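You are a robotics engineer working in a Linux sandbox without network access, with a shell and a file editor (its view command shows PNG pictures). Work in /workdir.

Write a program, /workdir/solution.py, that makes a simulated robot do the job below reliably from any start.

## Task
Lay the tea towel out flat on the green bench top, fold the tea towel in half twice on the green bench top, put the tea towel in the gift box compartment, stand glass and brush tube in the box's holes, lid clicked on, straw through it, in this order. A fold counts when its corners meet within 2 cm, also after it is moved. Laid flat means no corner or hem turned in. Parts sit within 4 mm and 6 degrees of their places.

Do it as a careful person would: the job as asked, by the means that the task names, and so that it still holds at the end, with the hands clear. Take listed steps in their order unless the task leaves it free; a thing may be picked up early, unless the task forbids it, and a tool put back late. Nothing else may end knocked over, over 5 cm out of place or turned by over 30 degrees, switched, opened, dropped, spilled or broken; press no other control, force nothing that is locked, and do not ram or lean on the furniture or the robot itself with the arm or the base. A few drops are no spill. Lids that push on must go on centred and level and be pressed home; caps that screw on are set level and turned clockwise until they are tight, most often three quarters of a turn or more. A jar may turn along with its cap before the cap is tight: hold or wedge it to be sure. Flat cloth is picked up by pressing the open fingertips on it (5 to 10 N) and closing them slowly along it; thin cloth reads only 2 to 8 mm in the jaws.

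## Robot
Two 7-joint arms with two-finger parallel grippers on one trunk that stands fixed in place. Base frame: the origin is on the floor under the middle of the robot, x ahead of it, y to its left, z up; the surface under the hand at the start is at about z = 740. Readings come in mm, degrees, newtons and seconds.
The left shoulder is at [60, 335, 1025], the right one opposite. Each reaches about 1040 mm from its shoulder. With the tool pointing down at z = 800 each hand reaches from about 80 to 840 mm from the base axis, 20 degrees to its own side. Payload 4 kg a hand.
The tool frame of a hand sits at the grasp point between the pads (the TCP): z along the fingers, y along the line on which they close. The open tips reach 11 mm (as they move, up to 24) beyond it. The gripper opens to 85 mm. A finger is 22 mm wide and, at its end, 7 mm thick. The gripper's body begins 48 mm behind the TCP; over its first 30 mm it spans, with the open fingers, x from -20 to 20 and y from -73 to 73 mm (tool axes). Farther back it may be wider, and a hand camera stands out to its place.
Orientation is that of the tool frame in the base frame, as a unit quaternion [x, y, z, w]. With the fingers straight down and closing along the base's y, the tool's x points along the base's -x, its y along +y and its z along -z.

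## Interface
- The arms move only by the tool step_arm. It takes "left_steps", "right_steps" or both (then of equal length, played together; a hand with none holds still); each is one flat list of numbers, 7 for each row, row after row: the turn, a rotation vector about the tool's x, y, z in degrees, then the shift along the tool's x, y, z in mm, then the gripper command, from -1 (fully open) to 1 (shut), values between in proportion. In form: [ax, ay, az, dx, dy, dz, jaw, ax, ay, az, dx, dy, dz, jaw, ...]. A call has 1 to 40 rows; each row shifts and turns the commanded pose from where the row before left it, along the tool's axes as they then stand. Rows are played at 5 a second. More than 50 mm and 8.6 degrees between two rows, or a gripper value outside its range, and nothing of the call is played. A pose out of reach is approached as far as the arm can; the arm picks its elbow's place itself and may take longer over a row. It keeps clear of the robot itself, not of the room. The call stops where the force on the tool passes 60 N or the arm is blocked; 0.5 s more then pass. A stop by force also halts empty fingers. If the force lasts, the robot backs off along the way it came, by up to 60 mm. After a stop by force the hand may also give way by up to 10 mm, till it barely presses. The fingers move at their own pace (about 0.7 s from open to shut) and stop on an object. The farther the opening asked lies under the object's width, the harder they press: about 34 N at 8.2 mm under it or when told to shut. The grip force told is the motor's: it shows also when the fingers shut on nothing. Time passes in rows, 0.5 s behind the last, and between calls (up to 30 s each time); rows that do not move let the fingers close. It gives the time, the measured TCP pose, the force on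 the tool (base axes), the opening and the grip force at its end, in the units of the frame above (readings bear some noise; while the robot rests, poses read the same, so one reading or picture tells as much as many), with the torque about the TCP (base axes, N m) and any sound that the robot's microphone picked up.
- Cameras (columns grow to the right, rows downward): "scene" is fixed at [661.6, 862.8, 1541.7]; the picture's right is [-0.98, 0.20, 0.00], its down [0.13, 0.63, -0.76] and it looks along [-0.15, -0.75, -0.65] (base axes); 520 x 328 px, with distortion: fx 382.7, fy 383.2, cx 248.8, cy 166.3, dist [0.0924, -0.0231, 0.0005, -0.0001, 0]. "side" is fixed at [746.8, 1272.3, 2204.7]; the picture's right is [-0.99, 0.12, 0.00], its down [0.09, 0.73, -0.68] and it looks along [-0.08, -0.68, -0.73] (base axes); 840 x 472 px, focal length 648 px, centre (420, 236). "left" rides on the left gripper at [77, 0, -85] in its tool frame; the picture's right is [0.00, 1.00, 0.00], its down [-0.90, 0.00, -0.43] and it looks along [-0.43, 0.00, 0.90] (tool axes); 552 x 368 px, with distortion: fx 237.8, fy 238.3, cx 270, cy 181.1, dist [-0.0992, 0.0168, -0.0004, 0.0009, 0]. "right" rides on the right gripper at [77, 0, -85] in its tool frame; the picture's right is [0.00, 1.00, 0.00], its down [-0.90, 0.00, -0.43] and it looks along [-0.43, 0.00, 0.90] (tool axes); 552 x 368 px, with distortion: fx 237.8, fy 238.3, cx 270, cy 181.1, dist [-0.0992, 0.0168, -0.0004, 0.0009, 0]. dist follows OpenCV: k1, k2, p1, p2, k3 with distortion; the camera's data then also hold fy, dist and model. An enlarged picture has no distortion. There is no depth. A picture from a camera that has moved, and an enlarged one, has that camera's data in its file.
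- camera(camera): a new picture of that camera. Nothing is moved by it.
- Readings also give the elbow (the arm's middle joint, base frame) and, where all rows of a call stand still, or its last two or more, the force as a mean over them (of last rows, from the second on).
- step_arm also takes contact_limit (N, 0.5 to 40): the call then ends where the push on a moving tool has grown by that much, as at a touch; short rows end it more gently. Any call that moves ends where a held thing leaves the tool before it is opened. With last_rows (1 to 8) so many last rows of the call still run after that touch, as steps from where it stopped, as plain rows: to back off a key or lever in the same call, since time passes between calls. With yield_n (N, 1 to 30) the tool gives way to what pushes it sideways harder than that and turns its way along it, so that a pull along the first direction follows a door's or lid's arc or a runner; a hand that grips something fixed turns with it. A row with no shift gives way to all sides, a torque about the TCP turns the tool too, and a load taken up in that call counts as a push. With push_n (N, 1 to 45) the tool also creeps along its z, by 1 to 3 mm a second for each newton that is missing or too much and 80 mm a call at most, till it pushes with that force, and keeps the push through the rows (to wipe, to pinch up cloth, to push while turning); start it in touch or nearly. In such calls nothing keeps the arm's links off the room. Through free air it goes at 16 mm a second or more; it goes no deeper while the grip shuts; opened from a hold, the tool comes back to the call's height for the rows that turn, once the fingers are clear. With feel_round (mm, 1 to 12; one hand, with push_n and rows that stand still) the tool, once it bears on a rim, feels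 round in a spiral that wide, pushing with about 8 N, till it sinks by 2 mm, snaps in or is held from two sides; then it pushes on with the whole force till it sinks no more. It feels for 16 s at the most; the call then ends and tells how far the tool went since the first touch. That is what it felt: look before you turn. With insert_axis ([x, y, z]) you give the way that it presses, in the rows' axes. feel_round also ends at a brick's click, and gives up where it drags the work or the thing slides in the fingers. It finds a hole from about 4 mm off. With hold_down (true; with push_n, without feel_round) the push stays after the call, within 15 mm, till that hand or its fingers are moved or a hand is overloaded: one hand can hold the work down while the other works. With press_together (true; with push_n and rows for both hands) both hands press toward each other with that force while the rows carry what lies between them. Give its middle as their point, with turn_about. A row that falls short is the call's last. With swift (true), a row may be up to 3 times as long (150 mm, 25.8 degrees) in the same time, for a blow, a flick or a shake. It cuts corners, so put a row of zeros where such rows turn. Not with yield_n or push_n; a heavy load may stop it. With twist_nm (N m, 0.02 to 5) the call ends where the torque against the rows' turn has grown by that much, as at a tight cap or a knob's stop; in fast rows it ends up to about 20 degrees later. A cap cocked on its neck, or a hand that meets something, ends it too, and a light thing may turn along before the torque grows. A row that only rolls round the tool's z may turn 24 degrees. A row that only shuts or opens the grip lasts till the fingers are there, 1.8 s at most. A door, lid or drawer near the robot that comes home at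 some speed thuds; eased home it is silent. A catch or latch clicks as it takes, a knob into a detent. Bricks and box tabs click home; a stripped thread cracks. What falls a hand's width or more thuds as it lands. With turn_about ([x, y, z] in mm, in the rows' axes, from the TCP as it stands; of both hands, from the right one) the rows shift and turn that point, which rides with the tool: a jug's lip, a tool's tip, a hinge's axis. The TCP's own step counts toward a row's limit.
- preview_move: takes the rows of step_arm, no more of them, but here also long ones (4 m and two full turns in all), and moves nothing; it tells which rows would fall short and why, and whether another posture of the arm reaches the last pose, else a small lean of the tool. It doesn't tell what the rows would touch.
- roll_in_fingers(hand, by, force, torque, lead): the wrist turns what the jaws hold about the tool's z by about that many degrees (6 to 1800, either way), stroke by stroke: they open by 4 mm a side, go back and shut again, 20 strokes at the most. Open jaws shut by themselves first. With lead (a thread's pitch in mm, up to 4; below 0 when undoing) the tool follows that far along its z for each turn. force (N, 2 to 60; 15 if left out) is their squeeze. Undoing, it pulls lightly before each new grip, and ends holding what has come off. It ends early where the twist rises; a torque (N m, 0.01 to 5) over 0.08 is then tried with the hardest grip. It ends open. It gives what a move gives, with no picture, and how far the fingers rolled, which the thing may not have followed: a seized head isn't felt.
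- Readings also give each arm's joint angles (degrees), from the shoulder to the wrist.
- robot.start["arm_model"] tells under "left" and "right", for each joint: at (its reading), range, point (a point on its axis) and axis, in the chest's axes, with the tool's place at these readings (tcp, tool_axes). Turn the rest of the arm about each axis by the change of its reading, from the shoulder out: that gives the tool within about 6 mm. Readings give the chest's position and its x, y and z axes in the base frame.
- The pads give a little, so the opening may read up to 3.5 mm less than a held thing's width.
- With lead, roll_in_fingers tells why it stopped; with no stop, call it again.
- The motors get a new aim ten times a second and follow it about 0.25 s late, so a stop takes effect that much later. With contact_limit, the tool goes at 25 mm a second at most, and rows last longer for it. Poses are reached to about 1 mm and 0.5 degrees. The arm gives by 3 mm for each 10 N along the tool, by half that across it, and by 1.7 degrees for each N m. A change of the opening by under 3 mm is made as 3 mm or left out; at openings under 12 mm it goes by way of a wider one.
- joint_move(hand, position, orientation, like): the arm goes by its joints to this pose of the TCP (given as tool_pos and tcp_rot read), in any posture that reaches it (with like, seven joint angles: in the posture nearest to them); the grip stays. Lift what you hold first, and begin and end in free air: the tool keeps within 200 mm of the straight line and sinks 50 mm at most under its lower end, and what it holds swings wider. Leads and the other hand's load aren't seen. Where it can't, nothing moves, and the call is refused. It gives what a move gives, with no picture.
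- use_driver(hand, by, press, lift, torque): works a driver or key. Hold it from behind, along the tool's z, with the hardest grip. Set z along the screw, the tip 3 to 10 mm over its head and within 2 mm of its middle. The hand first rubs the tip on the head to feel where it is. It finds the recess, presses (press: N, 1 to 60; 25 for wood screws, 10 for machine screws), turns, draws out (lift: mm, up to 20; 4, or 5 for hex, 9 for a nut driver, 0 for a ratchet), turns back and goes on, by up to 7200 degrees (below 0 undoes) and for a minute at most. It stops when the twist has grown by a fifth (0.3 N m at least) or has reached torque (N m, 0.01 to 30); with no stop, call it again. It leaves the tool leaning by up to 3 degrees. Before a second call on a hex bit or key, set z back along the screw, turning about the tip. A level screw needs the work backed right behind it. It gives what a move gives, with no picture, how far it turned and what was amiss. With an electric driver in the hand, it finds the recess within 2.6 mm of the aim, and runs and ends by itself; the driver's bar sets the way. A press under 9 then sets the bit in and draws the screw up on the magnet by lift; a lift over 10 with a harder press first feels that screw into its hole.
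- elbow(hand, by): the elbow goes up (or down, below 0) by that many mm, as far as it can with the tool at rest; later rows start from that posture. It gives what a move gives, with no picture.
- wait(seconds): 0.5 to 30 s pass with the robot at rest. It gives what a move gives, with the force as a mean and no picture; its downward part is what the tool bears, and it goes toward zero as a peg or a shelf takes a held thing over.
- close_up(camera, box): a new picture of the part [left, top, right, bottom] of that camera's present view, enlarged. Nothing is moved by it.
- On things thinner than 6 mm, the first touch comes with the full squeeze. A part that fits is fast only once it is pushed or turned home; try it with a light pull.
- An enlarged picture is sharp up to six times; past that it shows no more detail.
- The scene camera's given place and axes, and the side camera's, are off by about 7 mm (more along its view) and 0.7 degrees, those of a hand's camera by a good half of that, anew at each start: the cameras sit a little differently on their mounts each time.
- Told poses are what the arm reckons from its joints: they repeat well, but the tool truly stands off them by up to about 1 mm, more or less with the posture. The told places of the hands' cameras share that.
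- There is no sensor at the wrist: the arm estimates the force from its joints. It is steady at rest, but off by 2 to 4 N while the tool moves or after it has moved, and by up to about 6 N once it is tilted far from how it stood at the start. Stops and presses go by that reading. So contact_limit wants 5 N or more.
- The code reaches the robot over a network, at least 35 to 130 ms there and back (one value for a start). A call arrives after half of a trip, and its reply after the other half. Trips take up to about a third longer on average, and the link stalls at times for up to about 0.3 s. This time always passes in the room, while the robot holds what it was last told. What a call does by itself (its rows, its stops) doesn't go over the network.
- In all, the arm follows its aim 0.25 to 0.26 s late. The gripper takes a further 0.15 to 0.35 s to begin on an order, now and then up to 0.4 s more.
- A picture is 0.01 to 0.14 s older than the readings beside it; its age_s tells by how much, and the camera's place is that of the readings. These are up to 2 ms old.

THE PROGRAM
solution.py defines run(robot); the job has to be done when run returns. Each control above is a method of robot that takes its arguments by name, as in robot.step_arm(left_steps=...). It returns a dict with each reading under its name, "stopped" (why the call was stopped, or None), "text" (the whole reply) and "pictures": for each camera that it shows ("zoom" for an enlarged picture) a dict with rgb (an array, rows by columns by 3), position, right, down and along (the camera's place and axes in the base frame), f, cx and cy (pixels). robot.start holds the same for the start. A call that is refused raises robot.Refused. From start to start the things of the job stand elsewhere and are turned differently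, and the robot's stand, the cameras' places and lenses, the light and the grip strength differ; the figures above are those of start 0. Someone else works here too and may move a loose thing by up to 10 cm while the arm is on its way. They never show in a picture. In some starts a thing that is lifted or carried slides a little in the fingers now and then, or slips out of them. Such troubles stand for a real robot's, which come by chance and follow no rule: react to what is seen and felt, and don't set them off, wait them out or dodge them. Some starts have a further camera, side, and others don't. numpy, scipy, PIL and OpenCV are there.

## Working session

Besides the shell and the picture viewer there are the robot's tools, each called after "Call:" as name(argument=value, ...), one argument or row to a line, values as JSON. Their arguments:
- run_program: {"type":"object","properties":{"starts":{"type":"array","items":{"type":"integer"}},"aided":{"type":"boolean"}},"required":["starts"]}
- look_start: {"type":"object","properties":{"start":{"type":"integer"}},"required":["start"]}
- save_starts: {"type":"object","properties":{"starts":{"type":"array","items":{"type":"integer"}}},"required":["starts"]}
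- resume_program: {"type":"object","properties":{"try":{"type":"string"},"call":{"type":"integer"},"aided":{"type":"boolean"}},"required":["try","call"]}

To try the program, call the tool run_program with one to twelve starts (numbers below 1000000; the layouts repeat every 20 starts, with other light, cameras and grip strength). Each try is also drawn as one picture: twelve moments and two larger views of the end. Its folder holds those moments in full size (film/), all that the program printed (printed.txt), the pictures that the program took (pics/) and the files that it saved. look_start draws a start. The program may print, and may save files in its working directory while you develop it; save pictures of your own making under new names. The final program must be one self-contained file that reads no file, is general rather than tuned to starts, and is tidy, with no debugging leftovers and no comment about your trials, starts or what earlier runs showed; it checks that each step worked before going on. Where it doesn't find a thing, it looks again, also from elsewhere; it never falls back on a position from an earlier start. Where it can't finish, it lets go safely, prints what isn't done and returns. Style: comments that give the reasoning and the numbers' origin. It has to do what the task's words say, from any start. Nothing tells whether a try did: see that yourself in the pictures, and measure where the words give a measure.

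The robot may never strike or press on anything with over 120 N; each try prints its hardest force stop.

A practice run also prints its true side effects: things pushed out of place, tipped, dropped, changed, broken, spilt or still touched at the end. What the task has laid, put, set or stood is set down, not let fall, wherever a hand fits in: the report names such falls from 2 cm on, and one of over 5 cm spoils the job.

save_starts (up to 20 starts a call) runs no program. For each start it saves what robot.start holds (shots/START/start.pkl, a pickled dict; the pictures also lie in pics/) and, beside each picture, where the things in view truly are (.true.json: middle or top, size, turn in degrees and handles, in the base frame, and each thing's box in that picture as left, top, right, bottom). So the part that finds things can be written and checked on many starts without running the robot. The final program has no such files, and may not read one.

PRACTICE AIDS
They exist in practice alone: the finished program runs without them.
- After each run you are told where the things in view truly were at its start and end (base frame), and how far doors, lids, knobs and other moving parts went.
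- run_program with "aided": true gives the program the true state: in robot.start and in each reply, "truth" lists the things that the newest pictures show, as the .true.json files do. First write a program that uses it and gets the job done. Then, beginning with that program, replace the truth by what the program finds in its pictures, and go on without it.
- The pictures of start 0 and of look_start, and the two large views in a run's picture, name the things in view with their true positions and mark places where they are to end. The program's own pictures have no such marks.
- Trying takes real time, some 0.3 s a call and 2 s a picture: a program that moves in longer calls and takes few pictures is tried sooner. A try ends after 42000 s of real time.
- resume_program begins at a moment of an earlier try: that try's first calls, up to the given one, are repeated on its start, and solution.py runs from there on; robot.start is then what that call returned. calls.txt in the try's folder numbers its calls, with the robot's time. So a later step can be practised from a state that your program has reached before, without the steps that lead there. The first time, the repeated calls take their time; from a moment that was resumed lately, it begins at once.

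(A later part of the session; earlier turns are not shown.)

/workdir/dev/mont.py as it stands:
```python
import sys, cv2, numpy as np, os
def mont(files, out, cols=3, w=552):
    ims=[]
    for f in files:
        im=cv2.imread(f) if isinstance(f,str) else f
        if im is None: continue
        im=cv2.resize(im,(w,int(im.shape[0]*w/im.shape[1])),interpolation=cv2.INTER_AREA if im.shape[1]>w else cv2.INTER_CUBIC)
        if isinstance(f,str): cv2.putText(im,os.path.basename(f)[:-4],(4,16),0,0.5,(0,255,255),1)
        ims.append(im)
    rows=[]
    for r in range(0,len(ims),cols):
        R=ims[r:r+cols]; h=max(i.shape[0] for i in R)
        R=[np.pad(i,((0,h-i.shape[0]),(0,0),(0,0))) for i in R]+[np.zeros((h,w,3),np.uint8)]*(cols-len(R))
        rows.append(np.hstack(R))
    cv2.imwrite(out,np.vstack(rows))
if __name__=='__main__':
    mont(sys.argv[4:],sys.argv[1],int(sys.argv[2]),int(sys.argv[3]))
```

Call:
run_program(
  starts=[1,7,10,5,8,9,12,14,2,3,6,13],
  aided=true,
)

```text
start 1: the program ran to its end; ended at 171 s after 77 calls; force stops 0; side effects: none; picture: runs/011_start1/film.png
truly, at the start (base frame, mm): tea towel middle [424.0, 399.0, 760.0], its own corners [[540.0, 507.0, 751.0], [529.0, 403.0, 754.0], [305.0, 335.0, 741.0], [460.0, 445.0, 791.0]], 23% lying open; green bench top top [630.0, 230.0, 740.0], turned 90.0 degrees; gift box compartment top [624.0, -17.0, 744.0], turned 0.0 degrees; gift box middle [588.0, -17.0, 760.0], turned 0.0 degrees; gift glass middle [314.0, -31.0, 801.0], turned 89.0 degrees; short steel straw middle [313.0, -101.0, 822.0], turned 89.0 degrees; green brush tube middle [312.0, -157.0, 801.0], turned 89.0 degrees; dark gift lid middle [314.0, 51.0, 753.0], turned 89.0 degrees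; narrow parts tray middle [313.0, -49.0, 754.0], turned -91.0 degrees
truly, at the end (base frame, mm): tea towel middle [642.0, -8.0, 749.0], its own corners [[713.0, 104.0, 745.0], [695.0, 86.0, 753.0], [728.0, 68.0, 748.0], [728.0, 90.0, 746.0]], 28% lying open; green bench top top [630.0, 230.0, 740.0], turned 90.0 degrees; gift box compartment top [624.0, -17.0, 744.0], turned 0.0 degrees; gift box middle [588.0, -17.0, 760.0], turned 0.0 degrees; gift glass middle [314.0, -31.0, 801.0], turned 89.0 degrees; short steel straw middle [313.0, -101.0, 822.0], turned 89.0 degrees; green brush tube middle [312.0, -157.0, 801.0], turned 89.0 degrees; dark gift lid middle [314.0, 51.0, 753.0], turned 89.0 degrees; narrow parts tray middle [313.0, -49.0, 754.0], turned -91.0 degrees

start 7: the program ran to its end; ended at 91 s after 45 calls; force stops 0; side effects: none; picture: runs/011_start7/film.png
truly, at the start (base frame, mm): tea towel middle [439.0, 398.0, 762.0], its own corners [[551.0, 497.0, 757.0], [521.0, 408.0, 741.0], [362.0, 295.0, 741.0], [399.0, 457.0, 781.0]], 20% lying open; green bench top top [630.0, 230.0, 740.0], turned 90.0 degrees; gift box compartment top [587.0, -70.0, 744.0], turned -82.0 degrees; gift box middle [582.0, -35.0, 760.0], turned -82.0 degrees; gift glass middle [300.0, -34.0, 801.0], turned 89.0 degrees; short steel straw middle [299.0, -104.0, 822.0], turned 89.0 degrees; green brush tube middle [297.0, -160.0, 801.0], turned 89.0 degrees; dark gift lid middle [302.0, 48.0, 753.0], turned 89.0 degrees; narrow parts tray middle [300.0, -52.0, 754.0], turned -91.0 degrees
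truly, at the end (base frame, mm): tea towel middle [473.0, 418.0, 744.0], its own corners [[352.0, 629.0, 741.0], [510.0, 562.0, 750.0], [439.0, 215.0, 741.0], [390.0, 205.0, 741.0]], 60% lying open; green bench top top [630.0, 230.0, 740.0], turned 90.0 degrees; gift box compartment top [587.0, -70.0, 744.0], turned -82.0 degrees; gift box middle [582.0, -35.0, 760.0], turned -82.0 degrees; gift glass middle [300.0, -34.0, 801.0], turned 89.0 degrees; short steel straw middle [299.0, -104.0, 822.0], turned 89.0 degrees; green brush tube middle [297.0, -160.0, 801.0], turned 89.0 degrees; dark gift lid middle [302.0, 48.0, 753.0], turned 89.0 degrees; narrow parts tray middle [300.0, -52.0, 754.0], turned -91.0 degrees

start 10: the program ran to its end; ended at 158 s after 73 calls; force stops 0; side effects: none; picture: runs/011_start10/film.png
truly, at the start (base frame, mm): tea towel middle [373.0, 376.0, 764.0], its own corners [[433.0, 502.0, 755.0], [477.0, 387.0, 741.0], [287.0, 290.0, 741.0], [412.0, 370.0, 763.0]], 21% lying open; green bench top top [630.0, 230.0, 740.0], turned 90.0 degrees; gift box compartment top [537.0, -181.0, 744.0], turned -94.0 degrees; gift box middle [539.0, -145.0, 760.0], turned -94.0 degrees; gift glass middle [303.0, -33.0, 801.0], turned 92.0 degrees; short steel straw middle [305.0, -103.0, 822.0], turned 92.0 degrees; green brush tube middle [307.0, -158.0, 801.0], turned 92.0 degrees; dark gift lid middle [300.0, 49.0, 753.0], turned 92.0 degrees; narrow parts tray middle [303.0, -51.0, 754.0], turned -88.0 degrees
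truly, at the end (base frame, mm): tea towel middle [534.0, -202.0, 750.0], its own corners [[617.0, -288.0, 745.0], [646.0, -247.0, 751.0], [628.0, -290.0, 748.0], [622.0, -288.0, 747.0]], 27% lying open; green bench top top [630.0, 230.0, 740.0], turned 90.0 degrees; gift box compartment top [537.0, -181.0, 744.0], turned -94.0 degrees; gift box middle [539.0, -145.0, 760.0], turned -94.0 degrees; gift glass middle [303.0, -33.0, 801.0], turned 92.0 degrees; short steel straw middle [305.0, -103.0, 822.0], turned 92.0 degrees; green brush tube middle [307.0, -158.0, 801.0], turned 92.0 degrees; dark gift lid middle [300.0, 49.0, 753.0], turned 92.0 degrees; narrow parts tray middle [303.0, -51.0, 754.0], turned -88.0 degrees

start 5: the program ran to its end; ended at 145 s after 60 calls; force stops 3, the hardest at 85 N; side effects: gift towel is still touched; picture: runs/011_start5/film.png
truly, at the start (base frame, mm): tea towel middle [401.0, 485.0, 760.0], its own corners [[481.0, 603.0, 755.0], [504.0, 536.0, 747.0], [357.0, 334.0, 741.0], [393.0, 563.0, 741.0]], 23% lying open; green bench top top [630.0, 280.0, 740.0], turned 90.0 degrees; gift box compartment top [575.0, -30.0, 744.0], turned -92.0 degrees; gift box middle [576.0, 6.0, 760.0], turned -92.0 degrees; gift glass middle [306.0, -34.0, 801.0], turned 86.0 degrees; short steel straw middle [301.0, -104.0, 822.0], turned 86.0 degrees; green brush tube middle [297.0, -160.0, 801.0], turned 86.0 degrees; dark gift lid middle [312.0, 47.0, 753.0], turned 86.0 degrees; narrow parts tray middle [305.0, -52.0, 754.0], turned -94.0 degrees
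truly, at the end (base frame, mm): tea towel middle [387.0, 361.0, 748.0], its own corners [[534.0, 525.0, 741.0], [569.0, 367.0, 741.0], [236.0, 272.0, 741.0], [215.0, 445.0, 704.0]], 63% lying open; green bench top top [630.0, 280.0, 740.0], turned 90.0 degrees; gift box compartment top [576.0, -31.0, 744.0], turned -92.0 degrees; gift box middle [577.0, 5.0, 760.0], turned -92.0 degrees; gift glass middle [306.0, -34.0, 801.0], turned 86.0 degrees; short steel straw middle [301.0, -104.0, 822.0], turned 86.0 degrees; green brush tube middle [297.0, -160.0, 801.0], turned 86.0 degrees; dark gift lid middle [312.0, 47.0, 753.0], turned 86.0 degrees; narrow parts tray middle [305.0, -52.0, 754.0], turned -94.0 degrees

start 8: the program ran to its end; ended at 140 s after 66 calls; force stops 0; side effects: none; picture: runs/011_start8/film.png
truly, at the start (base frame, mm): tea towel middle [455.0, 444.0, 768.0], its own corners [[553.0, 548.0, 760.0], [540.0, 455.0, 747.0], [389.0, 351.0, 741.0], [433.0, 521.0, 775.0]], 18% lying open; green bench top top [630.0, 230.0, 740.0], turned 90.0 degrees; gift box compartment top [709.0, 21.0, 744.0], turned 11.0 degrees; gift box middle [674.0, 14.0, 760.0], turned 11.0 degrees; gift glass middle [317.0, -59.0, 801.0], turned 91.0 degrees; short steel straw middle [318.0, -129.0, 822.0], turned 91.0 degrees; green brush tube middle [319.0, -185.0, 801.0], turned 91.0 degrees; dark gift lid middle [315.0, 23.0, 753.0], turned 91.0 degrees; narrow parts tray middle [317.0, -77.0, 754.0], turned -89.0 degrees
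truly, at the end (base frame, mm): tea towel middle [719.0, -2.0, 750.0], its own corners [[814.0, -70.0, 751.0], [810.0, -71.0, 748.0], [834.0, -61.0, 745.0], [801.0, -103.0, 757.0]], 27% lying open; green bench top top [630.0, 230.0, 740.0], turned 90.0 degrees; gift box compartment top [709.0, 21.0, 744.0], turned 11.0 degrees; gift box middle [674.0, 14.0, 760.0], turned 11.0 degrees; gift glass middle [317.0, -59.0, 801.0], turned 91.0 degrees; short steel straw middle [318.0, -129.0, 822.0], turned 91.0 degrees; green brush tube middle [319.0, -185.0, 801.0], turned 91.0 degrees; dark gift lid middle [315.0, 23.0, 753.0], turned 91.0 degrees; narrow parts tray middle [317.0, -77.0, 754.0], turned -89.0 degrees

start 9: the program ran to its end; ended at 157 s after 72 calls; force stops 0; side effects: none; picture: runs/011_start9/film.png
truly, at the start (base frame, mm): tea towel middle [489.0, 417.0, 761.0], its own corners [[629.0, 481.0, 751.0], [611.0, 406.0, 741.0], [372.0, 345.0, 741.0], [468.0, 497.0, 754.0]], 23% lying open; green bench top top [630.0, 230.0, 740.0], turned 90.0 degrees; gift box compartment top [547.0, 77.0, 744.0], turned 93.0 degrees; gift box middle [549.0, 41.0, 760.0], turned 93.0 degrees; gift glass middle [324.0, -96.0, 801.0], turned 90.0 degrees; short steel straw middle [325.0, -166.0, 822.0], turned 90.0 degrees; green brush tube middle [325.0, -222.0, 801.0], turned 90.0 degrees; dark gift lid middle [324.0, -14.0, 753.0], turned 90.0 degrees; narrow parts tray middle [324.0, -114.0, 754.0], turned -90.0 degrees
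truly, at the end (base frame, mm): tea towel middle [569.0, 70.0, 750.0], its own corners [[675.0, 137.0, 745.0], [677.0, 119.0, 764.0], [686.0, 103.0, 745.0], [654.0, 141.0, 747.0]], 27% lying open; green bench top top [630.0, 230.0, 740.0], turned 90.0 degrees; gift box compartment top [547.0, 77.0, 744.0], turned 93.0 degrees; gift box middle [549.0, 41.0, 760.0], turned 93.0 degrees; gift glass middle [324.0, -96.0, 801.0], turned 90.0 degrees; short steel straw middle [325.0, -166.0, 822.0], turned 90.0 degrees; green brush tube middle [325.0, -222.0, 801.0], turned 90.0 degrees; dark gift lid middle [324.0, -14.0, 753.0], turned 90.0 degrees; narrow parts tray middle [324.0, -114.0, 754.0], turned -90.0 degrees

start 12: the program ran to its end; ended at 133 s after 62 calls; force stops 0; side effects: none; picture: runs/011_start12/film.png
truly, at the start (base frame, mm): tea towel middle [459.0, 380.0, 762.0], its own corners [[592.0, 455.0, 757.0], [560.0, 374.0, 743.0], [359.0, 328.0, 741.0], [433.0, 436.0, 763.0]], 23% lying open; green bench top top [630.0, 230.0, 740.0], turned 90.0 degrees; gift box compartment top [568.0, -44.0, 744.0], turned -72.0 degrees; gift box middle [557.0, -10.0, 760.0], turned -72.0 degrees; gift glass middle [297.0, -73.0, 801.0], turned 92.0 degrees; short steel straw middle [299.0, -143.0, 822.0], turned 92.0 degrees; green brush tube middle [302.0, -199.0, 801.0], turned 92.0 degrees; dark gift lid middle [293.0, 9.0, 753.0], turned 92.0 degrees; narrow parts tray middle [297.0, -91.0, 754.0], turned -88.0 degrees
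truly, at the end (base frame, mm): tea towel middle [579.0, -17.0, 748.0], its own corners [[652.0, 71.0, 749.0], [677.0, 51.0, 747.0], [657.0, 98.0, 753.0], [638.0, 93.0, 745.0]], 29% lying open; green bench top top [630.0, 230.0, 740.0], turned 90.0 degrees; gift box compartment top [568.0, -44.0, 744.0], turned -72.0 degrees; gift box middle [557.0, -10.0, 760.0], turned -72.0 degrees; gift glass middle [297.0, -73.0, 801.0], turned 92.0 degrees; short steel straw middle [299.0, -143.0, 822.0], turned 92.0 degrees; green brush tube middle [302.0, -199.0, 801.0], turned 92.0 degrees; dark gift lid middle [293.0, 9.0, 753.0], turned 92.0 degrees; narrow parts tray middle [297.0, -91.0, 754.0], turned -88.0 degrees

start 14: the program ran to its end; ended at 168 s after 76 calls; force stops 0; side effects: none; picture: runs/011_start14/film.png
truly, at the start (base frame, mm): tea towel middle [418.0, 414.0, 763.0], its own corners [[509.0, 533.0, 757.0], [511.0, 452.0, 741.0], [336.0, 317.0, 741.0], [471.0, 474.0, 782.0]], 22% lying open; green bench top top [630.0, 230.0, 740.0], turned 90.0 degrees; gift box compartment top [565.0, 40.0, 744.0], turned 114.0 degrees; gift box middle [580.0, 7.0, 760.0], turned 114.0 degrees; gift glass middle [306.0, -44.0, 801.0], turned 96.0 degrees; short steel straw middle [313.0, -114.0, 822.0], turned 96.0 degrees; green brush tube middle [319.0, -169.0, 801.0], turned 96.0 degrees; dark gift lid middle [297.0, 37.0, 753.0], turned 96.0 degrees; narrow parts tray middle [308.0, -62.0, 754.0], turned -84.0 degrees
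truly, at the end (base frame, mm): tea towel middle [579.0, 64.0, 748.0], its own corners [[644.0, 181.0, 745.0], [660.0, 126.0, 747.0], [665.0, 153.0, 745.0], [606.0, 178.0, 757.0]], 30% lying open; green bench top top [630.0, 230.0, 740.0], turned 90.0 degrees; gift box compartment top [565.0, 40.0, 744.0], turned 114.0 degrees; gift box middle [580.0, 7.0, 760.0], turned 114.0 degrees; gift glass middle [306.0, -44.0, 801.0], turned 96.0 degrees; short steel straw middle [313.0, -114.0, 822.0], turned 96.0 degrees; green brush tube middle [319.0, -169.0, 801.0], turned 96.0 degrees; dark gift lid middle [297.0, 37.0, 753.0], turned 96.0 degrees; narrow parts tray middle [308.0, -62.0, 754.0], turned -84.0 degrees

start 2: the program ran to its end; ended at 151 s after 72 calls; force stops 0; side effects: none; picture: runs/011_start2/film.png
truly, at the start (base frame, mm): tea towel middle [440.0, 440.0, 765.0], its own corners [[537.0, 543.0, 748.0], [520.0, 448.0, 742.0], [348.0, 357.0, 741.0], [416.0, 488.0, 788.0]], 19% lying open; green bench top top [630.0, 280.0, 740.0], turned 90.0 degrees; gift box compartment top [649.0, 102.0, 744.0], turned 43.0 degrees; gift box middle [623.0, 77.0, 760.0], turned 43.0 degrees; gift glass middle [305.0, 35.0, 801.0], turned 87.0 degrees; short steel straw middle [301.0, -35.0, 822.0], turned 87.0 degrees; green brush tube middle [299.0, -91.0, 801.0], turned 87.0 degrees; dark gift lid middle [309.0, 117.0, 753.0], turned 87.0 degrees; narrow parts tray middle [304.0, 17.0, 754.0], turned -93.0 degrees
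truly, at the end (base frame, mm): tea towel middle [671.0, 91.0, 752.0], its own corners [[780.0, 55.0, 745.0], [755.0, 24.0, 745.0], [784.0, 90.0, 747.0], [784.0, 60.0, 760.0]], 24% lying open; green bench top top [630.0, 280.0, 740.0], turned 90.0 degrees; gift box compartment top [649.0, 102.0, 744.0], turned 43.0 degrees; gift box middle [623.0, 77.0, 760.0], turned 43.0 degrees; gift glass middle [305.0, 35.0, 801.0], turned 87.0 degrees; short steel straw middle [301.0, -35.0, 822.0], turned 87.0 degrees; green brush tube middle [299.0, -91.0, 801.0], turned 87.0 degrees; dark gift lid middle [309.0, 117.0, 753.0], turned 87.0 degrees; narrow parts tray middle [304.0, 17.0, 754.0], turned -93.0 degrees

start 3: the program ran to its end; ended at 143 s after 72 calls; force stops 0; side effects: none; picture: runs/011_start3/film.png
truly, at the start (base frame, mm): tea towel middle [375.0, 412.0, 762.0], its own corners [[497.0, 489.0, 753.0], [481.0, 415.0, 741.0], [270.0, 330.0, 741.0], [430.0, 448.0, 788.0]], 24% lying open; green bench top top [630.0, 230.0, 740.0], turned 90.0 degrees; gift box compartment top [601.0, 103.0, 744.0], turned 103.0 degrees; gift box middle [609.0, 68.0, 760.0], turned 103.0 degrees; gift glass middle [291.0, -44.0, 801.0], turned 90.0 degrees; short steel straw middle [291.0, -114.0, 822.0], turned 90.0 degrees; green brush tube middle [291.0, -170.0, 801.0], turned 90.0 degrees; dark gift lid middle [291.0, 38.0, 753.0], turned 90.0 degrees; narrow parts tray middle [291.0, -62.0, 754.0], turned -90.0 degrees
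truly, at the end (base frame, mm): tea towel middle [670.0, 137.0, 762.0], its own corners [[788.0, 102.0, 772.0], [770.0, 125.0, 780.0], [769.0, 216.0, 771.0], [774.0, 198.0, 764.0]], 27% lying open; green bench top top [630.0, 230.0, 740.0], turned 90.0 degrees; gift box compartment top [601.0, 103.0, 744.0], turned 103.0 degrees; gift box middle [609.0, 68.0, 760.0], turned 103.0 degrees; gift glass middle [291.0, -44.0, 801.0], turned 90.0 degrees; short steel straw middle [291.0, -114.0, 822.0], turned 90.0 degrees; green brush tube middle [291.0, -170.0, 801.0], turned 90.0 degrees; dark gift lid middle [291.0, 38.0, 753.0], turned 90.0 degrees; narrow parts tray middle [291.0, -62.0, 754.0], turned -90.0 degrees

start 6: the program ran to its end; ended at 131 s after 63 calls; force stops 0; side effects: none; picture: runs/011_start6/film.png
truly, at the start (base frame, mm): tea towel middle [412.0, 457.0, 762.0], its own corners [[502.0, 554.0, 743.0], [498.0, 468.0, 741.0], [312.0, 367.0, 741.0], [459.0, 485.0, 771.0]], 22% lying open; green bench top top [630.0, 280.0, 740.0], turned 90.0 degrees; gift box compartment top [581.0, 8.0, 744.0], turned -64.0 degrees; gift box middle [565.0, 40.0, 760.0], turned -64.0 degrees; gift glass middle [302.0, -25.0, 801.0], turned 91.0 degrees; short steel straw middle [303.0, -95.0, 822.0], turned 91.0 degrees; green brush tube middle [303.0, -151.0, 801.0], turned 91.0 degrees; dark gift lid middle [301.0, 57.0, 753.0], turned 91.0 degrees; narrow parts tray middle [302.0, -43.0, 754.0], turned -89.0 degrees
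truly, at the end (base frame, mm): tea towel middle [665.0, 62.0, 759.0], its own corners [[701.0, 145.0, 742.0], [697.0, 151.0, 746.0], [695.0, 178.0, 777.0], [715.0, 141.0, 743.0]], 24% lying open; green bench top top [630.0, 280.0, 740.0], turned 90.0 degrees; gift box compartment top [581.0, 8.0, 744.0], turned -64.0 degrees; gift box middle [565.0, 40.0, 760.0], turned -64.0 degrees; gift glass middle [302.0, -25.0, 801.0], turned 91.0 degrees; short steel straw middle [303.0, -95.0, 822.0], turned 91.0 degrees; green brush tube middle [303.0, -151.0, 801.0], turned 91.0 degrees; dark gift lid middle [301.0, 57.0, 753.0], turned 91.0 degrees; narrow parts tray middle [302.0, -43.0, 754.0], turned -89.0 degrees

start 13: the program ran to its end; ended at 155 s after 76 calls; force stops 0; side effects: none; picture: runs/011_start13/film.png
truly, at the start (base frame, mm): tea towel middle [399.0, 420.0, 763.0], its own corners [[456.0, 535.0, 741.0], [484.0, 442.0, 741.0], [306.0, 312.0, 742.0], [442.0, 476.0, 784.0]], 22% lying open; green bench top top [630.0, 280.0, 740.0], turned 90.0 degrees; gift box compartment top [566.0, 19.0, 744.0], turned -104.0 degrees; gift box middle [575.0, 54.0, 760.0], turned -104.0 degrees; gift glass middle [313.0, 25.0, 801.0], turned 92.0 degrees; short steel straw middle [315.0, -45.0, 822.0], turned 92.0 degrees; green brush tube middle [316.0, -101.0, 801.0], turned 92.0 degrees; dark gift lid middle [311.0, 107.0, 753.0], turned 92.0 degrees; narrow parts tray middle [314.0, 7.0, 754.0], turned -88.0 degrees
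truly, at the end (base frame, mm): tea towel middle [656.0, 0.0, 760.0], its own corners [[741.0, 32.0, 741.0], [721.0, 38.0, 757.0], [759.0, 55.0, 765.0], [755.0, 33.0, 751.0]], 24% lying open; green bench top top [630.0, 280.0, 740.0], turned 90.0 degrees; gift box compartment top [566.0, 19.0, 744.0], turned -104.0 degrees; gift box middle [575.0, 54.0, 760.0], turned -104.0 degrees; gift glass middle [313.0, 25.0, 801.0], turned 92.0 degrees; short steel straw middle [315.0, -45.0, 822.0], turned 92.0 degrees; green brush tube middle [316.0, -101.0, 801.0], turned 92.0 degrees; dark gift lid middle [311.0, 107.0, 753.0], turned 92.0 degrees; narrow parts tray middle [314.0, 7.0, 754.0], turned -88.0 degrees
```

```bash
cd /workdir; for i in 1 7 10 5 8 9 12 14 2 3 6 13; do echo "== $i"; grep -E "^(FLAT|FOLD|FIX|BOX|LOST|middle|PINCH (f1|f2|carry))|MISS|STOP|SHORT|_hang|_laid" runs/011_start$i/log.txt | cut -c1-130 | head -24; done
```

```text
== 1
FLAT1 True
  STOP stopped in row 10 (right hand): the held thing left the tool; the commanded pose is now the measured one
FLAT2 True
middle [501.0, 321.7] mean [497.0, 327.5, 743.5]
PINCH f1 left OK W 46 lean [0, 0] F 10.1 w 2.9 2.9 Fxy [-0.9, -0.8] dt 2.5
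PINCH f1 right MISS W 46 lean [0, 0] F 10.2 w 0.0 17.3 Fxy [-0.2, -0.3] dt 2.5
PINCH f1 right OK W 54 lean [0, 0] F 8.9 w 3.2 2.2 Fxy [0.4, -0.8] dt 2.6
   f1_hang [[206, 511, 792], [497, 541, 764], [505, 536, 766], [216, 507, 795]] tips [[488, 543, 965], [249, 500, 968]]
   f1_laid [[226, 411, 743], [514, 480, 745], [522, 475, 741], [235, 408, 741]] tips [[533, 282, 757], [294, 240, 758]]
FOLD1 gaps along/across crease [[-8, 5], [-7, 6]] max 10
PINCH f2 left OK W 84 lean [1, -3] F 10.5 w 4.0 21.8 Fxy [0.0, -1.6] dt 3.3
PINCH f2 right OK W 84 lean [-1, 3] F 6.4 w 4.7 14.7 Fxy [0.5, 0.1] dt 3.3
   f2_hang [[662, 432, 761], [688, 419, 764], [681, 409, 744], [664, 422, 743]] tips [[674, 412, 872], [673, 240, 878]]
   f2_laid [[597, 436, 741], [609, 428, 748], [629, 418, 742], [625, 433, 741]] tips [[500, 414, 758], [501, 239, 757]]
FOLD2 gaps along/across crease [[7, 11], [18, 31], [3, 28], [11, 20], [-4, 17], [-15, -3]] max 35
PINCH carry left OK W 80 lean [7, -3] F 9.5 w 13.0 18.4 Fxy [0.1, -0.6] dt 3.0
PINCH carry right OK W 80 lean [7, 3] F 9.0 w 3.6 21.6 Fxy [-0.5, 0.2] dt 3.0
   c_hang [[763, 102, 742], [779, 80, 763], [794, 69, 741], [779, 86, 741]] tips [[767, 68, 844], [768, -102, 844]]
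   c_laid [[713, 104, 745], [693, 84, 753], [728, 68, 748], [728, 90, 746]] tips [[613, 69, 766], [612, -102, 767]]
BOX gaps along/across crease [[18, -18], [36, 15], [14, 15], [18, 33], [-4, 33], [-22, 0]] max 39
== 7
PINCH tip right MISS W 58 lean [13, 25] F 5.5 w 0.0 23.7 Fxy [-0.2, 1.2] dt 3.2
FLAT1 False
  STOP stopped in row 7 (left hand): the arm was blocked (arm near the other arm); the commanded pose is now the measured one
  SHORT left 124.8  65.7, 11.5, 63.1, -43.5] | right_elbow: [278.9, -92.0, 1295.0] | left joints allow a turn about the tool's z o
  SHORT right 98.9  65.7, 11.5, 63.1, -43.5] | right_elbow: [278.9, -92.0, 1295.0] | left joints allow a turn about the tool's z o
  STOP stopped in row 1 (left hand): the arm was blocked (hand on the other arm); the commanded pose is now the measured one
  STOP stopped in row 8 (left hand): the arm was blocked (hand on the other arm); the commanded pose is now the measured one
  STOP stopped in row 2 (left hand): the arm was blocked (hand on the other arm); the commanded pose is now the measured one
PINCH short left MISS W 52 lean [1, -1] F -1.1 w 46.1 0.1 Fxy [1.3, 0.4] dt 1.6
PINCH short right MISS W 52 lean [0, 4] F 1.2 w 46.1 0.0 Fxy [-0.6, 1.1] dt 1.6
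  SHORT left 80.2 would meet the other arm; short by 9.0 mm and 1.0 degrees) | left joints allow a turn about the tool's z of: [28
  SHORT right 65.8 would meet the other arm; short by 9.0 mm and 1.0 degrees) | left joints allow a turn about the tool's z of: [2
  STOP stopped in row 1 (left hand): the arm was blocked (hand on the other arm); the commanded pose is now the measured one
  SHORT left 75.9 eet the other arm; short by 12.0 mm and 1.0 degrees) | left joints allow a turn about the tool's z of: [80.0, -5
  SHORT right 64.1 eet the other arm; short by 12.0 mm and 1.0 degrees) | left joints allow a turn about the tool's z of: [80.0, -
  STOP stopped in row 1 (left hand): the arm was blocked (hand on the other arm); the commanded pose is now the measured one
  SHORT left 23.7 ould meet the other arm; short by 12.0 mm and 1.0 degrees) | left joints allow a turn about the tool's z of: [28
  SHORT right 59.4 ould meet the other arm; short by 12.0 mm and 1.0 degrees) | left joints allow a turn about the tool's z of: [2
PINCH short left MISS W 60 lean [0, -1] F 2.4 w 53.6 0.1 Fxy [9.5, 8.6] dt 1.3
PINCH short right MISS W 60 lean [0, 5] F 0.3 w 54.7 0.4 Fxy [-9.2, -9.2] dt 1.3
  STOP stopped in row 1 (left hand): the arm was blocked (hand on the other arm); the commanded pose is now the measured one
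  SHORT left 49.8 ould meet the other arm; short by 43.0 mm and 4.0 degrees) | left joints allow a turn about the tool's z of: [28
  SHORT right 50.9 ould meet the other arm; short by 43.0 mm and 4.0 degrees) | left joints allow a turn about the tool's z of: [2
  STOP stopped in row 1 (left hand): the arm was blocked (hand on the other arm); the commanded pose is now the measured one
== 10
FLAT1 True
FLAT2 True
middle [502.0, 318.2] mean [498.0, 324.2, 741.0]
PINCH f1 left OK W 46 lean [0, 0] F 9.1 w 2.1 41.7 Fxy [-0.6, 0.5] dt 2.4
PINCH f1 right OK W 46 lean [0, 0] F 5.5 w 2.8 13.6 Fxy [0.2, 0.7] dt 2.4
   f1_hang [[210, 509, 778], [500, 547, 757], [510, 548, 758], [221, 495, 782]] tips [[489, 543, 964], [250, 500, 971]]
   f1_laid [[234, 431, 743], [523, 484, 744], [530, 483, 741], [241, 427, 741]] tips [[534, 281, 757], [294, 240, 757]]
FOLD1 gaps along/across crease [[-5, 5], [-7, 2]] max 7
PINCH f2 left OK W 66 lean [0, -3] F 8.6 w 4.9 26.3 Fxy [-1.3, 1.3] dt 2.9
PINCH f2 right OK W 66 lean [-1, 3] F 7.3 w 5.9 5.7 Fxy [-0.9, -0.9] dt 2.9
   f2_hang [[668, 426, 754], [702, 430, 769], [705, 430, 751], [668, 423, 749]] tips [[682, 413, 882], [682, 239, 887]]
   f2_laid [[615, 431, 741], [602, 451, 746], [625, 448, 744], [624, 434, 742]] tips [[500, 414, 758], [501, 238, 757]]
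FOLD2 gaps along/across crease [[-20, -11], [-16, 11], [-2, 10], [4, 22], [18, 21], [14, -1]] max 28
PINCH carry left OK W 62 lean [9, -3] F 7.9 w 3.5 41.9 Fxy [0.2, 1.4] dt 3.3
PINCH carry right OK W 62 lean [8, 3] F 6.6 w 3.8 42.1 Fxy [-2.3, -0.3] dt 3.3
   c_hang [[623, -308, 741], [641, -345, 782], [633, -326, 741], [625, -309, 742]] tips [[612, -331, 868], [440, -318, 861]]
   c_laid [[618, -288, 745], [646, -246, 749], [629, -290, 748], [622, -287, 747]] tips [[625, -157, 766], [455, -145, 766]]
BOX gaps along/across crease [[-26, -43], [-11, 1], [-5, 0], [15, 44], [21, 43], [6, -2]] max 50
== 5
FLAT1 False
  SHORT left 84.6 8.8, 61.5, 54.4, 66.4, -55.4, 68.8, -21.3] | right_elbow: [139.9, 33.9, 1221.0] | left joints allow a turn about
  SHORT right 57.8 8.8, 61.5, 54.4, 66.4, -55.4, 68.8, -21.3] | right_elbow: [139.9, 33.9, 1221.0] | left joints allow a turn abou
  STOP stopped in row 2 (left hand): the force on the tool passed its limit at 60 N (the readings are from after the stop) (han
  SHORT left 22.1 _elbow: [165.9, 42.1, 1189.8] | left joints allow a turn about the tool's z of: [80.0, -60.0] | right joints all
  SHORT right 39.3 _elbow: [165.9, 42.1, 1189.8] | left joints allow a turn about the tool's z of: [80.0, -60.0] | right joints al
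  STOP stopped in row 3 (left hand): the force on the tool passed its limit at 75 N (the readings are from after the stop) (han
  STOP stopped in row 4 (right hand): the force on the tool passed its limit at 85 N (the readings are from after the stop) (ha
  SHORT left 33.4 ight_elbow: [164.8, -65.9, 1335.2] | left joints allow a turn about the tool's z of: [220.0, -150.0] | right joi
  SHORT right 35.0 ight_elbow: [164.8, -65.9, 1335.2] | left joints allow a turn about the tool's z of: [220.0, -150.0] | right jo
FLAT2 False
middle [538.1, 449.3] mean [437.0, 414.5, 741.0]
PINCH f1 left OK W 62 lean [0, 0] F 8.2 w 2.3 7.7 Fxy [-1.7, -2.0] dt 2.8
PINCH f1 right OK W 62 lean [-13, 46] F 8.1 w 2.3 7.3 Fxy [-0.4, 1.8] dt 2.8
   f1_hang [[554, 601, 758], [541, 546, 899], [179, 496, 903], [175, 485, 761]] tips [[491, 561, 956], [250, 518, 961]]
   f1_laid [[582, 516, 741], [573, 355, 744], [241, 274, 741], [223, 432, 679]] tips [[534, 307, 755], [293, 265, 755]]
FOLD1 gaps along/across crease [[15, 160], [31, 154]] max 172
PINCH f2 left OK W 66 lean [1, -3] F 11.0 w 2.3 12.8 Fxy [-3.1, -1.2] dt 2.8
PINCH f2 right MISS W 66 lean [-1, 3] F 6.0 w 0.0 27.7 Fxy [-1.0, -0.4] dt 2.8
PINCH f2 right MISS W 66 lean [0, 0] F 2.9 w 0.0 26.5 Fxy [-2.7, -0.2] dt 2.8
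PINCH f2 right MISS W 66 lean [0, 0] F 3.9 w 0.0 26.8 Fxy [0.4, -0.8] dt 2.8
LOST no grip f2
== 8
PINCH tip right MISS W 58 lean [13, 18] F 3.6 w 0.4 27.8 Fxy [0.4, 1.0] dt 2.6
FLAT1 True
middle [416.8, 478.7] mean [414.2, 471.2, 745.8]
PINCH f1 left OK W 46 lean [0, 0] F 9.6 w 2.9 5.2 Fxy [0.7, -2.1] dt 2.4
PINCH f1 right OK W 46 lean [0, 0] F 7.7 w 2.4 27.7 Fxy [0.7, -0.1] dt 2.4
   f1_hang [[663, 552, 763], [654, 549, 764], [229, 490, 768], [243, 510, 776]] tips [[646, 548, 893], [264, 480, 896]]
   f1_laid [[675, 486, 744], [667, 483, 743], [238, 407, 747], [252, 409, 754]] tips [[677, 357, 757], [295, 290, 757]]
FOLD1 gaps along/across crease [[15, -1], [8, 2]] max 17
PINCH f2 left OK W 84 lean [3, -19] F 9.5 w 5.5 4.2 Fxy [-0.8, 2.1] dt 3.2
PINCH f2 right OK W 84 lean [-4, 19] F 5.2 w 4.0 27.7 Fxy [-0.3, 0.9] dt 3.2
   f2_hang [[760, 387, 769], [756, 383, 765], [738, 412, 769], [711, 402, 780]] tips [[746, 388, 949], [743, 291, 953]]
   f2_laid [[682, 420, 743], [681, 411, 741], [672, 429, 742], [648, 419, 741]] tips [[500, 393, 757], [502, 288, 758]]
FOLD2 gaps along/across crease [[9, -1], [-9, -9], [1, -33], [-18, -8], [-8, -32], [10, -24]] max 33
PINCH carry left OK W 80 lean [7, -19] F 12.5 w 6.8 21.1 Fxy [-1.3, -1.1] dt 3.0
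PINCH carry right OK W 80 lean [7, 19] F 7.7 w 14.1 26.2 Fxy [-0.1, 0.4] dt 3.0
   c_hang [[853, -159, 782], [839, -157, 772], [858, -122, 773], [809, -134, 741]] tips [[792, -142, 922], [695, -160, 920]]
   c_laid [[814, -70, 751], [810, -71, 748], [834, -61, 745], [801, -103, 757]] tips [[748, 79, 767], [650, 60, 768]]
BOX gaps along/across crease [[4, 0], [-21, -5], [19, 30], [-25, -5], [15, 30], [40, 35]] max 54
== 9
FLAT1 False
FLAT2 False
middle [392.5, 441.2] mean [403.5, 454.8, 742.2]
PINCH f1 left OK W 62 lean [0, 0] F 10.4 w 2.4 23.9 Fxy [-1.0, -0.8] dt 3.5
PINCH f1 right OK W 62 lean [0, 0] F 6.7 w 2.7 6.6 Fxy [0.7, 0.8] dt 3.5
   f1_hang [[697, 567, 788], [662, 588, 750], [248, 483, 761], [267, 500, 772]] tips [[646, 553, 883], [265, 486, 889]]
   f1_laid [[715, 474, 741], [677, 515, 751], [261, 425, 741], [280, 431, 744]] tips [[678, 372, 757], [296, 304, 757]]
FOLD1 gaps along/across crease [[20, 3], [29, -47]] max 56
PINCH f2 left OK W 84 lean [3, -20] F 13.6 w 4.8 23.4 Fxy [-0.6, -0.7] dt 3.3
PINCH f2 right OK W 84 lean [-4, 23] F 5.2 w 9.3 21.8 Fxy [1.0, 1.2] dt 3.3
   f2_hang [[772, 392, 751], [776, 441, 783], [764, 418, 760], [752, 420, 785]] tips [[746, 402, 949], [746, 302, 953]]
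   f2_laid [[700, 405, 741], [670, 447, 751], [682, 421, 741], [652, 430, 741]] tips [[499, 403, 758], [501, 304, 758]]
FOLD2 gaps along/across crease [[-42, -31], [-16, -19], [-25, -49], [26, 12], [17, -18], [-9, -30]] max 55
PINCH carry left OK W 62 lean [9, -20] F 11.9 w 11.7 18.9 Fxy [0.9, -0.7] dt 3.3
PINCH carry right OK W 62 lean [8, 19] F 7.1 w 2.7 24.0 Fxy [0.0, 2.0] dt 3.3
   c_hang [[725, 118, 743], [729, 127, 748], [710, 112, 741], [701, 140, 752]] tips [[721, 135, 935], [725, 38, 937]]
   c_laid [[675, 136, 745], [677, 119, 764], [686, 103, 745], [654, 141, 747]] tips [[480, 121, 767], [483, 24, 769]]
  SHORT left 62.1 7.7, 22.5, 132.6, 6.7, -27.5, 37.3] | right_elbow: [186.1, -104.2, 1355.9] | left joints allow a turn about the 
  SHORT right 39.8 7.7, 22.5, 132.6, 6.7, -27.5, 37.3] | right_elbow: [186.1, -104.2, 1355.9] | left joints allow a turn about the
BOX gaps along/across crease [[18, 1], [35, 9], [-5, -21], [16, 8], [-23, -22], [-40, -30]] max 49
== 12
FLAT1 True
middle [414.8, 471.5] mean [414.8, 466.5, 744.2]
PINCH f1 left OK W 46 lean [0, 0] F 9.3 w 2.7 4.3 Fxy [0.6, 0.6] dt 2.6
PINCH f1 right OK W 46 lean [0, 0] F 6.5 w 2.7 4.5 Fxy [-0.1, -0.2] dt 2.6
   f1_hang [[664, 546, 762], [656, 538, 763], [231, 467, 770], [235, 484, 775]] tips [[645, 540, 893], [262, 471, 896]]
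   f1_laid [[680, 480, 742], [671, 477, 741], [242, 403, 742], [251, 403, 746]] tips [[678, 350, 757], [297, 284, 758]]
FOLD1 gaps along/across crease [[9, -2], [8, 2]] max 10
PINCH f2 left OK W 66 lean [3, -19] F 10.4 w 3.9 27.5 Fxy [0.4, -0.5] dt 2.8
PINCH f2 right OK W 66 lean [-3, 19] F 6.7 w 4.5 7.4 Fxy [1.3, 2.3] dt 2.8
   f2_hang [[783, 377, 761], [780, 374, 757], [771, 388, 754], [759, 399, 773]] tips [[755, 382, 958], [755, 282, 961]]
   f2_laid [[700, 390, 746], [701, 385, 743], [699, 399, 746], [672, 402, 741]] tips [[501, 382, 757], [502, 282, 757]]
FOLD2 gaps along/across crease [[5, 2], [-8, -1], [-12, -27], [-13, -3], [-17, -29], [-4, -26]] max 33
PINCH carry left OK W 62 lean [8, -20] F 13.3 w 3.6 27.2 Fxy [-0.8, -0.8] dt 2.8
PINCH carry right OK W 62 lean [9, 19] F 7.1 w 3.3 27.6 Fxy [3.0, 3.9] dt 2.8
   c_hang [[733, 94, 752], [745, 63, 741], [719, 108, 741], [715, 109, 755]] tips [[722, 56, 936], [748, -35, 936]]
   c_laid [[652, 71, 749], [677, 51, 748], [657, 98, 753], [638, 93, 745]] tips [[492, -20, 766], [521, -111, 767]]
BOX gaps along/across crease [[27, 18], [-24, 13], [-25, -7], [-51, -4], [-52, -24], [-1, -20]] max 57
== 14
FLAT1 False
PINCH edge right MISS W 52 lean [5, 8] F 6.4 w 0.0 29.5 Fxy [0.9, -0.7] dt 2.8
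FLAT2 True
middle [409.5, 456.8] mean [414.0, 458.0, 744.5]
PINCH f1 left OK W 62 lean [0, 0] F 9.9 w 2.3 36.4 Fxy [1.7, -0.8] dt 3.6
PINCH f1 right OK W 62 lean [0, 0] F 6.1 w 2.3 37.0 Fxy [1.5, -1.5] dt 3.6
   f1_hang [[674, 556, 758], [660, 528, 763], [235, 501, 771], [247, 505, 775]] tips [[646, 557, 884], [265, 491, 888]]
   f1_laid [[687, 504, 741], [663, 478, 741], [251, 411, 741], [262, 428, 741]] tips [[679, 376, 754], [297, 307, 755]]
FOLD1 gaps along/across crease [[14, 14], [28, 21]] max 35
  STOP stopped in row 5 (right hand): the held thing left the tool; the commanded pose is now the measured one
PINCH f2 left OK W 66 lean [3, -19] F 10.1 w 6.6 23.1 Fxy [0.4, -0.5] dt 3.4
PINCH f2 right OK W 66 lean [-3, 19] F 2.5 w 2.3 36.6 Fxy [-0.1, -3.2] dt 3.4
   f2_hang [[776, 405, 758], [765, 370, 762], [760, 388, 749], [783, 441, 790]] tips [[755, 408, 958], [754, 307, 962]]
   f2_laid [[701, 437, 741], [685, 394, 743], [697, 415, 741], [639, 464, 757]] tips [[501, 408, 754], [501, 307, 756]]
FOLD2 gaps along/across crease [[42, -16], [22, -3], [-28, -62], [-20, 13], [-70, -46], [-50, -59]] max 84
PINCH carry left OK W 80 lean [7, -19] F 9.6 w 3.5 37.0 Fxy [0.3, -0.9] dt 3.0
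PINCH carry right OK W 80 lean [7, 19] F 5.8 w 3.1 37.1 Fxy [0.9, -1.1] dt 3.0
   c_hang [[701, 185, 742], [719, 125, 744], [703, 154, 741], [693, 193, 758]] tips [[705, 155, 919], [744, 68, 920]]
   c_laid [[644, 181, 745], [660, 126, 747], [665, 153, 745], [605, 178, 757]] tips [[502, 64, 766], [542, -24, 765]]
BOX gaps along/across crease [[57, -8], [34, 8], [-13, -36], [-23, 16], [-69, -28], [-47, -44]] max 75
== 2
FLAT1 False
FLAT2 True
middle [390.3, 536.7] mean [393.5, 533.5, 742.2]
PINCH f1 left OK W 46 lean [0, 0] F 7.9 w 2.4 36.1 Fxy [0.6, -1.2] dt 2.4
PINCH f1 right OK W 46 lean [0, 5] F 7.1 w 2.8 6.0 Fxy [-0.1, -1.1] dt 2.4
   f1_hang [[547, 768, 763], [559, 766, 763], [570, 341, 779], [549, 342, 780]] tips [[532, 752, 892], [532, 363, 896]]
  SHORT left 23.6  11: the arm would meet the other arm; short by 6.0 mm and 2.0 degrees) | left joints allow a turn about the too
  SHORT right 30.5  11: the arm would meet the other arm; short by 6.0 mm and 2.0 degrees) | left joints allow a turn about the to
   f1_laid [[482, 773, 741], [485, 773, 745], [486, 342, 748], [482, 337, 748]] tips [[360, 752, 769], [366, 363, 773]]
  SHORT left 84.0  1: the arm would meet the other arm; short by 29.0 mm and 2.0 degrees) | left joints allow a turn about the too
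  SHORT right 91.3  1: the arm would meet the other arm; short by 29.0 mm and 2.0 degrees) | left joints allow a turn about the to
FOLD1 gaps along/across crease [[-5, 3], [0, 2]] max 5
PINCH f2 left OK W 84 lean [0, 0] F 9.7 w 3.6 36.2 Fxy [0.0, -0.8] dt 3.2
   f2_hang [[497, 364, 766], [494, 375, 764], [488, 342, 774], [470, 344, 763]] tips [[424, 385, 946], [399, 141, 989]]
   f2_laid [[502, 456, 742], [502, 463, 741], [492, 455, 749], [480, 445, 750]] tips [[421, 631, 756], [399, 141, 989]]
FOLD2 gaps along/across crease [[0, 6], [-10, -2], [-22, -12], [-10, -8], [-22, -18], [-12, -10]] max 29
PINCH carry left OK W 80 lean [0, -7] F 5.8 w 3.6 35.8 Fxy [0.3, -1.8] dt 3.5
   c_hang [[814, 44, 741], [786, 22, 741], [830, 23, 763], [844, 11, 746]] tips [[769, -25, 917], [400, 140, 989]]
   c_laid [[780, 55, 745], [755, 24, 745], [784, 90, 747], [783, 60, 760]] tips [[615, 136, 768], [400, 140, 989]]
BOX gaps along/across crease [[-39, -6], [27, 23], [6, 1], [66, 28], [46, 7], [-20, -22]] max 72
== 3
FLAT1 False
FLAT2 True
middle [411.5, 511.7] mean [413.0, 515.8, 742.5]
PINCH f1 left OK W 62 lean [0, 0] F 5.9 w 2.3 34.3 Fxy [-0.4, 0.7] dt 2.8
PINCH f1 right OK W 62 lean [0, 4] F 6.6 w 2.9 8.0 Fxy [-1.9, -0.8] dt 2.8
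   f1_hang [[530, 740, 755], [531, 731, 758], [544, 301, 766], [525, 320, 767]] tips [[524, 714, 885], [524, 324, 888]]
  SHORT left 24.3  11: the arm would meet the other arm; short by 5.0 mm and 2.0 degrees) | left joints allow a turn about the too
  SHORT right 29.8  11: the arm would meet the other arm; short by 5.0 mm and 2.0 degrees) | left joints allow a turn about the to
   f1_laid [[481, 745, 741], [481, 737, 743], [489, 304, 741], [442, 324, 758]] tips [[362, 711, 768], [365, 325, 772]]
  SHORT left 83.4 w 1: the arm would meet the other arm; short by 29.0 mm and 1.0 degrees) | left joints allow a turn about the to
  SHORT right 90.6 w 1: the arm would meet the other arm; short by 29.0 mm and 1.0 degrees) | left joints allow a turn about the t
FOLD1 gaps along/across crease [[18, 49], [9, 0]] max 54
PINCH f2 left OK W 84 lean [0, 0] F 12.2 w 6.4 16.4 Fxy [-0.4, 1.4] dt 3.2
   f2_hang [[377, 314, 754], [419, 352, 764], [482, 347, 752], [461, 341, 756]] tips [[422, 347, 946], [400, 102, 989]]
   f2_laid [[368, 399, 741], [427, 420, 741], [498, 399, 745], [469, 396, 741]] tips [[421, 591, 755], [400, 102, 989]]
FOLD2 gaps along/across crease [[60, 20], [131, -1], [102, -5], [71, -20], [42, -24], [-29, -4]] max 131
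PINCH carry left OK W 62 lean [0, -9] F 4.4 w 4.1 3.8 Fxy [0.0, 0.0] dt 2.8
   c_hang [[820, 110, 744], [799, 117, 748], [763, 193, 741], [764, 178, 741]] tips [[771, 142, 934], [400, 102, 989]]
  SHORT left 117.1 ipper_width: 85.3 | right_grasp_force: 0.0 | right_joint angles: [46.0, 35.9, -11.1, 65.5, 6.7, 79.5, -11.3] | 
   c_laid [[787, 99, 756], [772, 126, 767], [772, 211, 752], [771, 196, 747]] tips [[620, 107, 837], [400, 102, 988]]
  SHORT left 140.0 ipper_width: 85.3 | right_grasp_force: 0.1 | right_joint angles: [46.0, 35.9, -11.1, 65.5, 6.7, 79.5, -11.3] | 
  SHORT left 82.9 (row 1: the arm would meet the other arm; short by 17.0 mm and 0.0 degrees) | left joints allow a turn about the
  SHORT right 418.0 (row 1: the arm would meet the other arm; short by 17.0 mm and 0.0 degrees) | left joints allow a turn about t
BOX gaps along/across crease [[26, 12], [115, -7], [97, -8], [89, -19], [70, -20], [-19, -1]] max 115
== 6
  STOP stopped in row 10 (left hand): the held thing left the tool; the commanded pose is now the measured one
FLAT1 True
middle [418.7, 533.3] mean [417.8, 529.2, 744.2]
PINCH f1 left OK W 46 lean [0, 0] F 7.9 w 2.8 10.7 Fxy [0.3, -0.2] dt 2.4
PINCH f1 right OK W 46 lean [0, 8] F 6.4 w 3.1 7.5 Fxy [-0.3, 0.5] dt 2.4
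   f1_hang [[538, 724, 762], [537, 715, 765], [560, 287, 769], [544, 294, 768]] tips [[533, 705, 891], [532, 315, 895]]
  SHORT left 23.9  11: the arm would meet the other arm; short by 5.0 mm and 1.0 degrees) | left joints allow a turn about the too
  SHORT right 28.8  11: the arm would meet the other arm; short by 5.0 mm and 1.0 degrees) | left joints allow a turn about the to
   f1_laid [[479, 728, 741], [478, 719, 743], [487, 286, 745], [483, 293, 742]] tips [[360, 705, 770], [364, 316, 772]]
  SHORT left 84.5 w 1: the arm would meet the other arm; short by 28.0 mm and 2.0 degrees) | left joints allow a turn about the to
  SHORT right 90.4 w 1: the arm would meet the other arm; short by 28.0 mm and 2.0 degrees) | left joints allow a turn about the t
FOLD1 gaps along/across crease [[6, 4], [9, -1]] max 9
PINCH f2 left OK W 66 lean [0, 0] F 6.8 w 3.8 7.9 Fxy [0.2, -0.7] dt 2.8
   f2_hang [[473, 305, 747], [476, 311, 768], [492, 286, 755], [476, 288, 752]] tips [[433, 330, 955], [400, 94, 990]]
   f2_laid [[475, 383, 741], [476, 408, 741], [492, 383, 743], [478, 383, 743]] tips [[420, 583, 758], [400, 93, 990]]
FOLD2 gaps along/across crease [[2, 25], [17, -1], [3, 0], [15, -26], [1, -25], [-14, 1]] max 29
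PINCH carry left OK W 62 lean [1, -8] F 6.0 w 3.8 35.7 Fxy [0.6, 0.6] dt 3.6
   c_hang [[714, 133, 741], [701, 141, 744], [715, 168, 750], [725, 124, 741]] tips [[737, 85, 934], [400, 93, 989]]
  SHORT left 170.3 ipper_width: 84.7 | right_grasp_force: 0.0 | right_joint angles: [47.7, 34.2, -6.3, 67.9, 3.5, 78.0, -8.9] | ri
   c_laid [[698, 139, 741], [694, 149, 742], [693, 176, 762], [708, 130, 741]] tips [[631, 32, 872], [400, 93, 989]]
  SHORT left 183.1 ipper_width: 84.7 | right_grasp_force: 0.0 | right_joint angles: [47.7, 34.2, -6.3, 67.9, 3.5, 78.0, -8.9] | ri
BOX gaps along/across crease [[7, 1], [32, -9], [-10, -11], [25, -10], [-17, -12], [-42, -2]] max 54
== 13
PINCH tip right MISS W 58 lean [14, 28] F 5.5 w 0.7 24.8 Fxy [1.1, 2.3] dt 2.6
FLAT1 False
FLAT2 True
middle [412.5, 502.0] mean [417.8, 505.0, 743.2]
PINCH f1 left OK W 62 lean [0, 0] F 11.4 w 2.7 5.4 Fxy [-1.4, -2.0] dt 2.8
PINCH f1 right OK W 62 lean [0, 2] F 6.3 w 3.1 3.8 Fxy [0.8, -0.2] dt 2.8
   f1_hang [[525, 719, 755], [531, 712, 757], [555, 285, 770], [545, 298, 768]] tips [[525, 702, 884], [524, 312, 887]]
   f1_laid [[465, 722, 741], [467, 713, 742], [451, 280, 759], [450, 288, 755]] tips [[340, 701, 754], [340, 312, 755]]
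FOLD1 gaps along/across crease [[7, -3], [10, 2]] max 11
PINCH f2 left OK W 66 lean [0, 0] F 11.9 w 3.7 5.4 Fxy [-1.3, -0.8] dt 2.8
   f2_hang [[457, 305, 742], [472, 331, 769], [495, 286, 769], [490, 295, 765]] tips [[416, 325, 953], [399, 90, 989]]
   f2_laid [[458, 374, 741], [469, 432, 741], [499, 385, 748], [496, 389, 741]] tips [[421, 580, 755], [399, 90, 989]]
FOLD2 gaps along/across crease [[10, 58], [41, 11], [38, 16], [31, -47], [28, -42], [-3, 5]] max 59
PINCH carry left OK W 80 lean [0, -7] F 7.2 w 3.1 25.2 Fxy [-1.7, -0.4] dt 3.2
   c_hang [[768, 16, 741], [728, 24, 743], [795, 37, 743], [780, 17, 741]] tips [[736, -22, 918], [401, 90, 990]]
  SHORT left 91.2 pper_width: 85.3 | right_grasp_force: 0.0 | right_joint angles: [42.8, 34.7, -14.8, 67.8, 8.3, 78.6, -11.6] | ri
   c_laid [[750, 29, 741], [721, 37, 756], [760, 55, 760], [755, 34, 747]] tips [[586, 13, 820], [401, 90, 990]]
  SHORT left 96.2 pper_width: 85.3 | right_grasp_force: 0.1 | right_joint angles: [42.8, 34.7, -14.8, 67.8, 8.3, 78.6, -11.6] | ri
  SHORT left 48.3 per_width: 85.3 | right_grasp_force: 0.1 | right_joint angles: [42.8, 34.7, -14.8, 67.8, 8.3, 78.6, -11.6] | rig
  SHORT left 112.4  (row 2: the arm would meet the other arm; short by 32.0 mm and 0.0 degrees) | left joints allow a turn about t
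  SHORT right 370.0  (row 2: the arm would meet the other arm; short by 32.0 mm and 0.0 degrees) | left joints allow a turn about 
BOX gaps along/across crease [[1, 21], [27, -12], [4, -13], [26, -33], [3, -34], [-22, -1]] max 42
```

```bash
cd /workdir; python3 dev/mont.py v/m.png 8 250 $(for i in 1 10 8 9 12 14 2 3 6 13; do ls runs/011_start$i/s*_pass*.jpg | tail -1; ls runs/011_start$i/s*_fold1.jpg runs/011_start$i/s*_fold2.jpg;  ls runs/011_start$i/s*_box.jpg; done)
```

```text
(no output)
```

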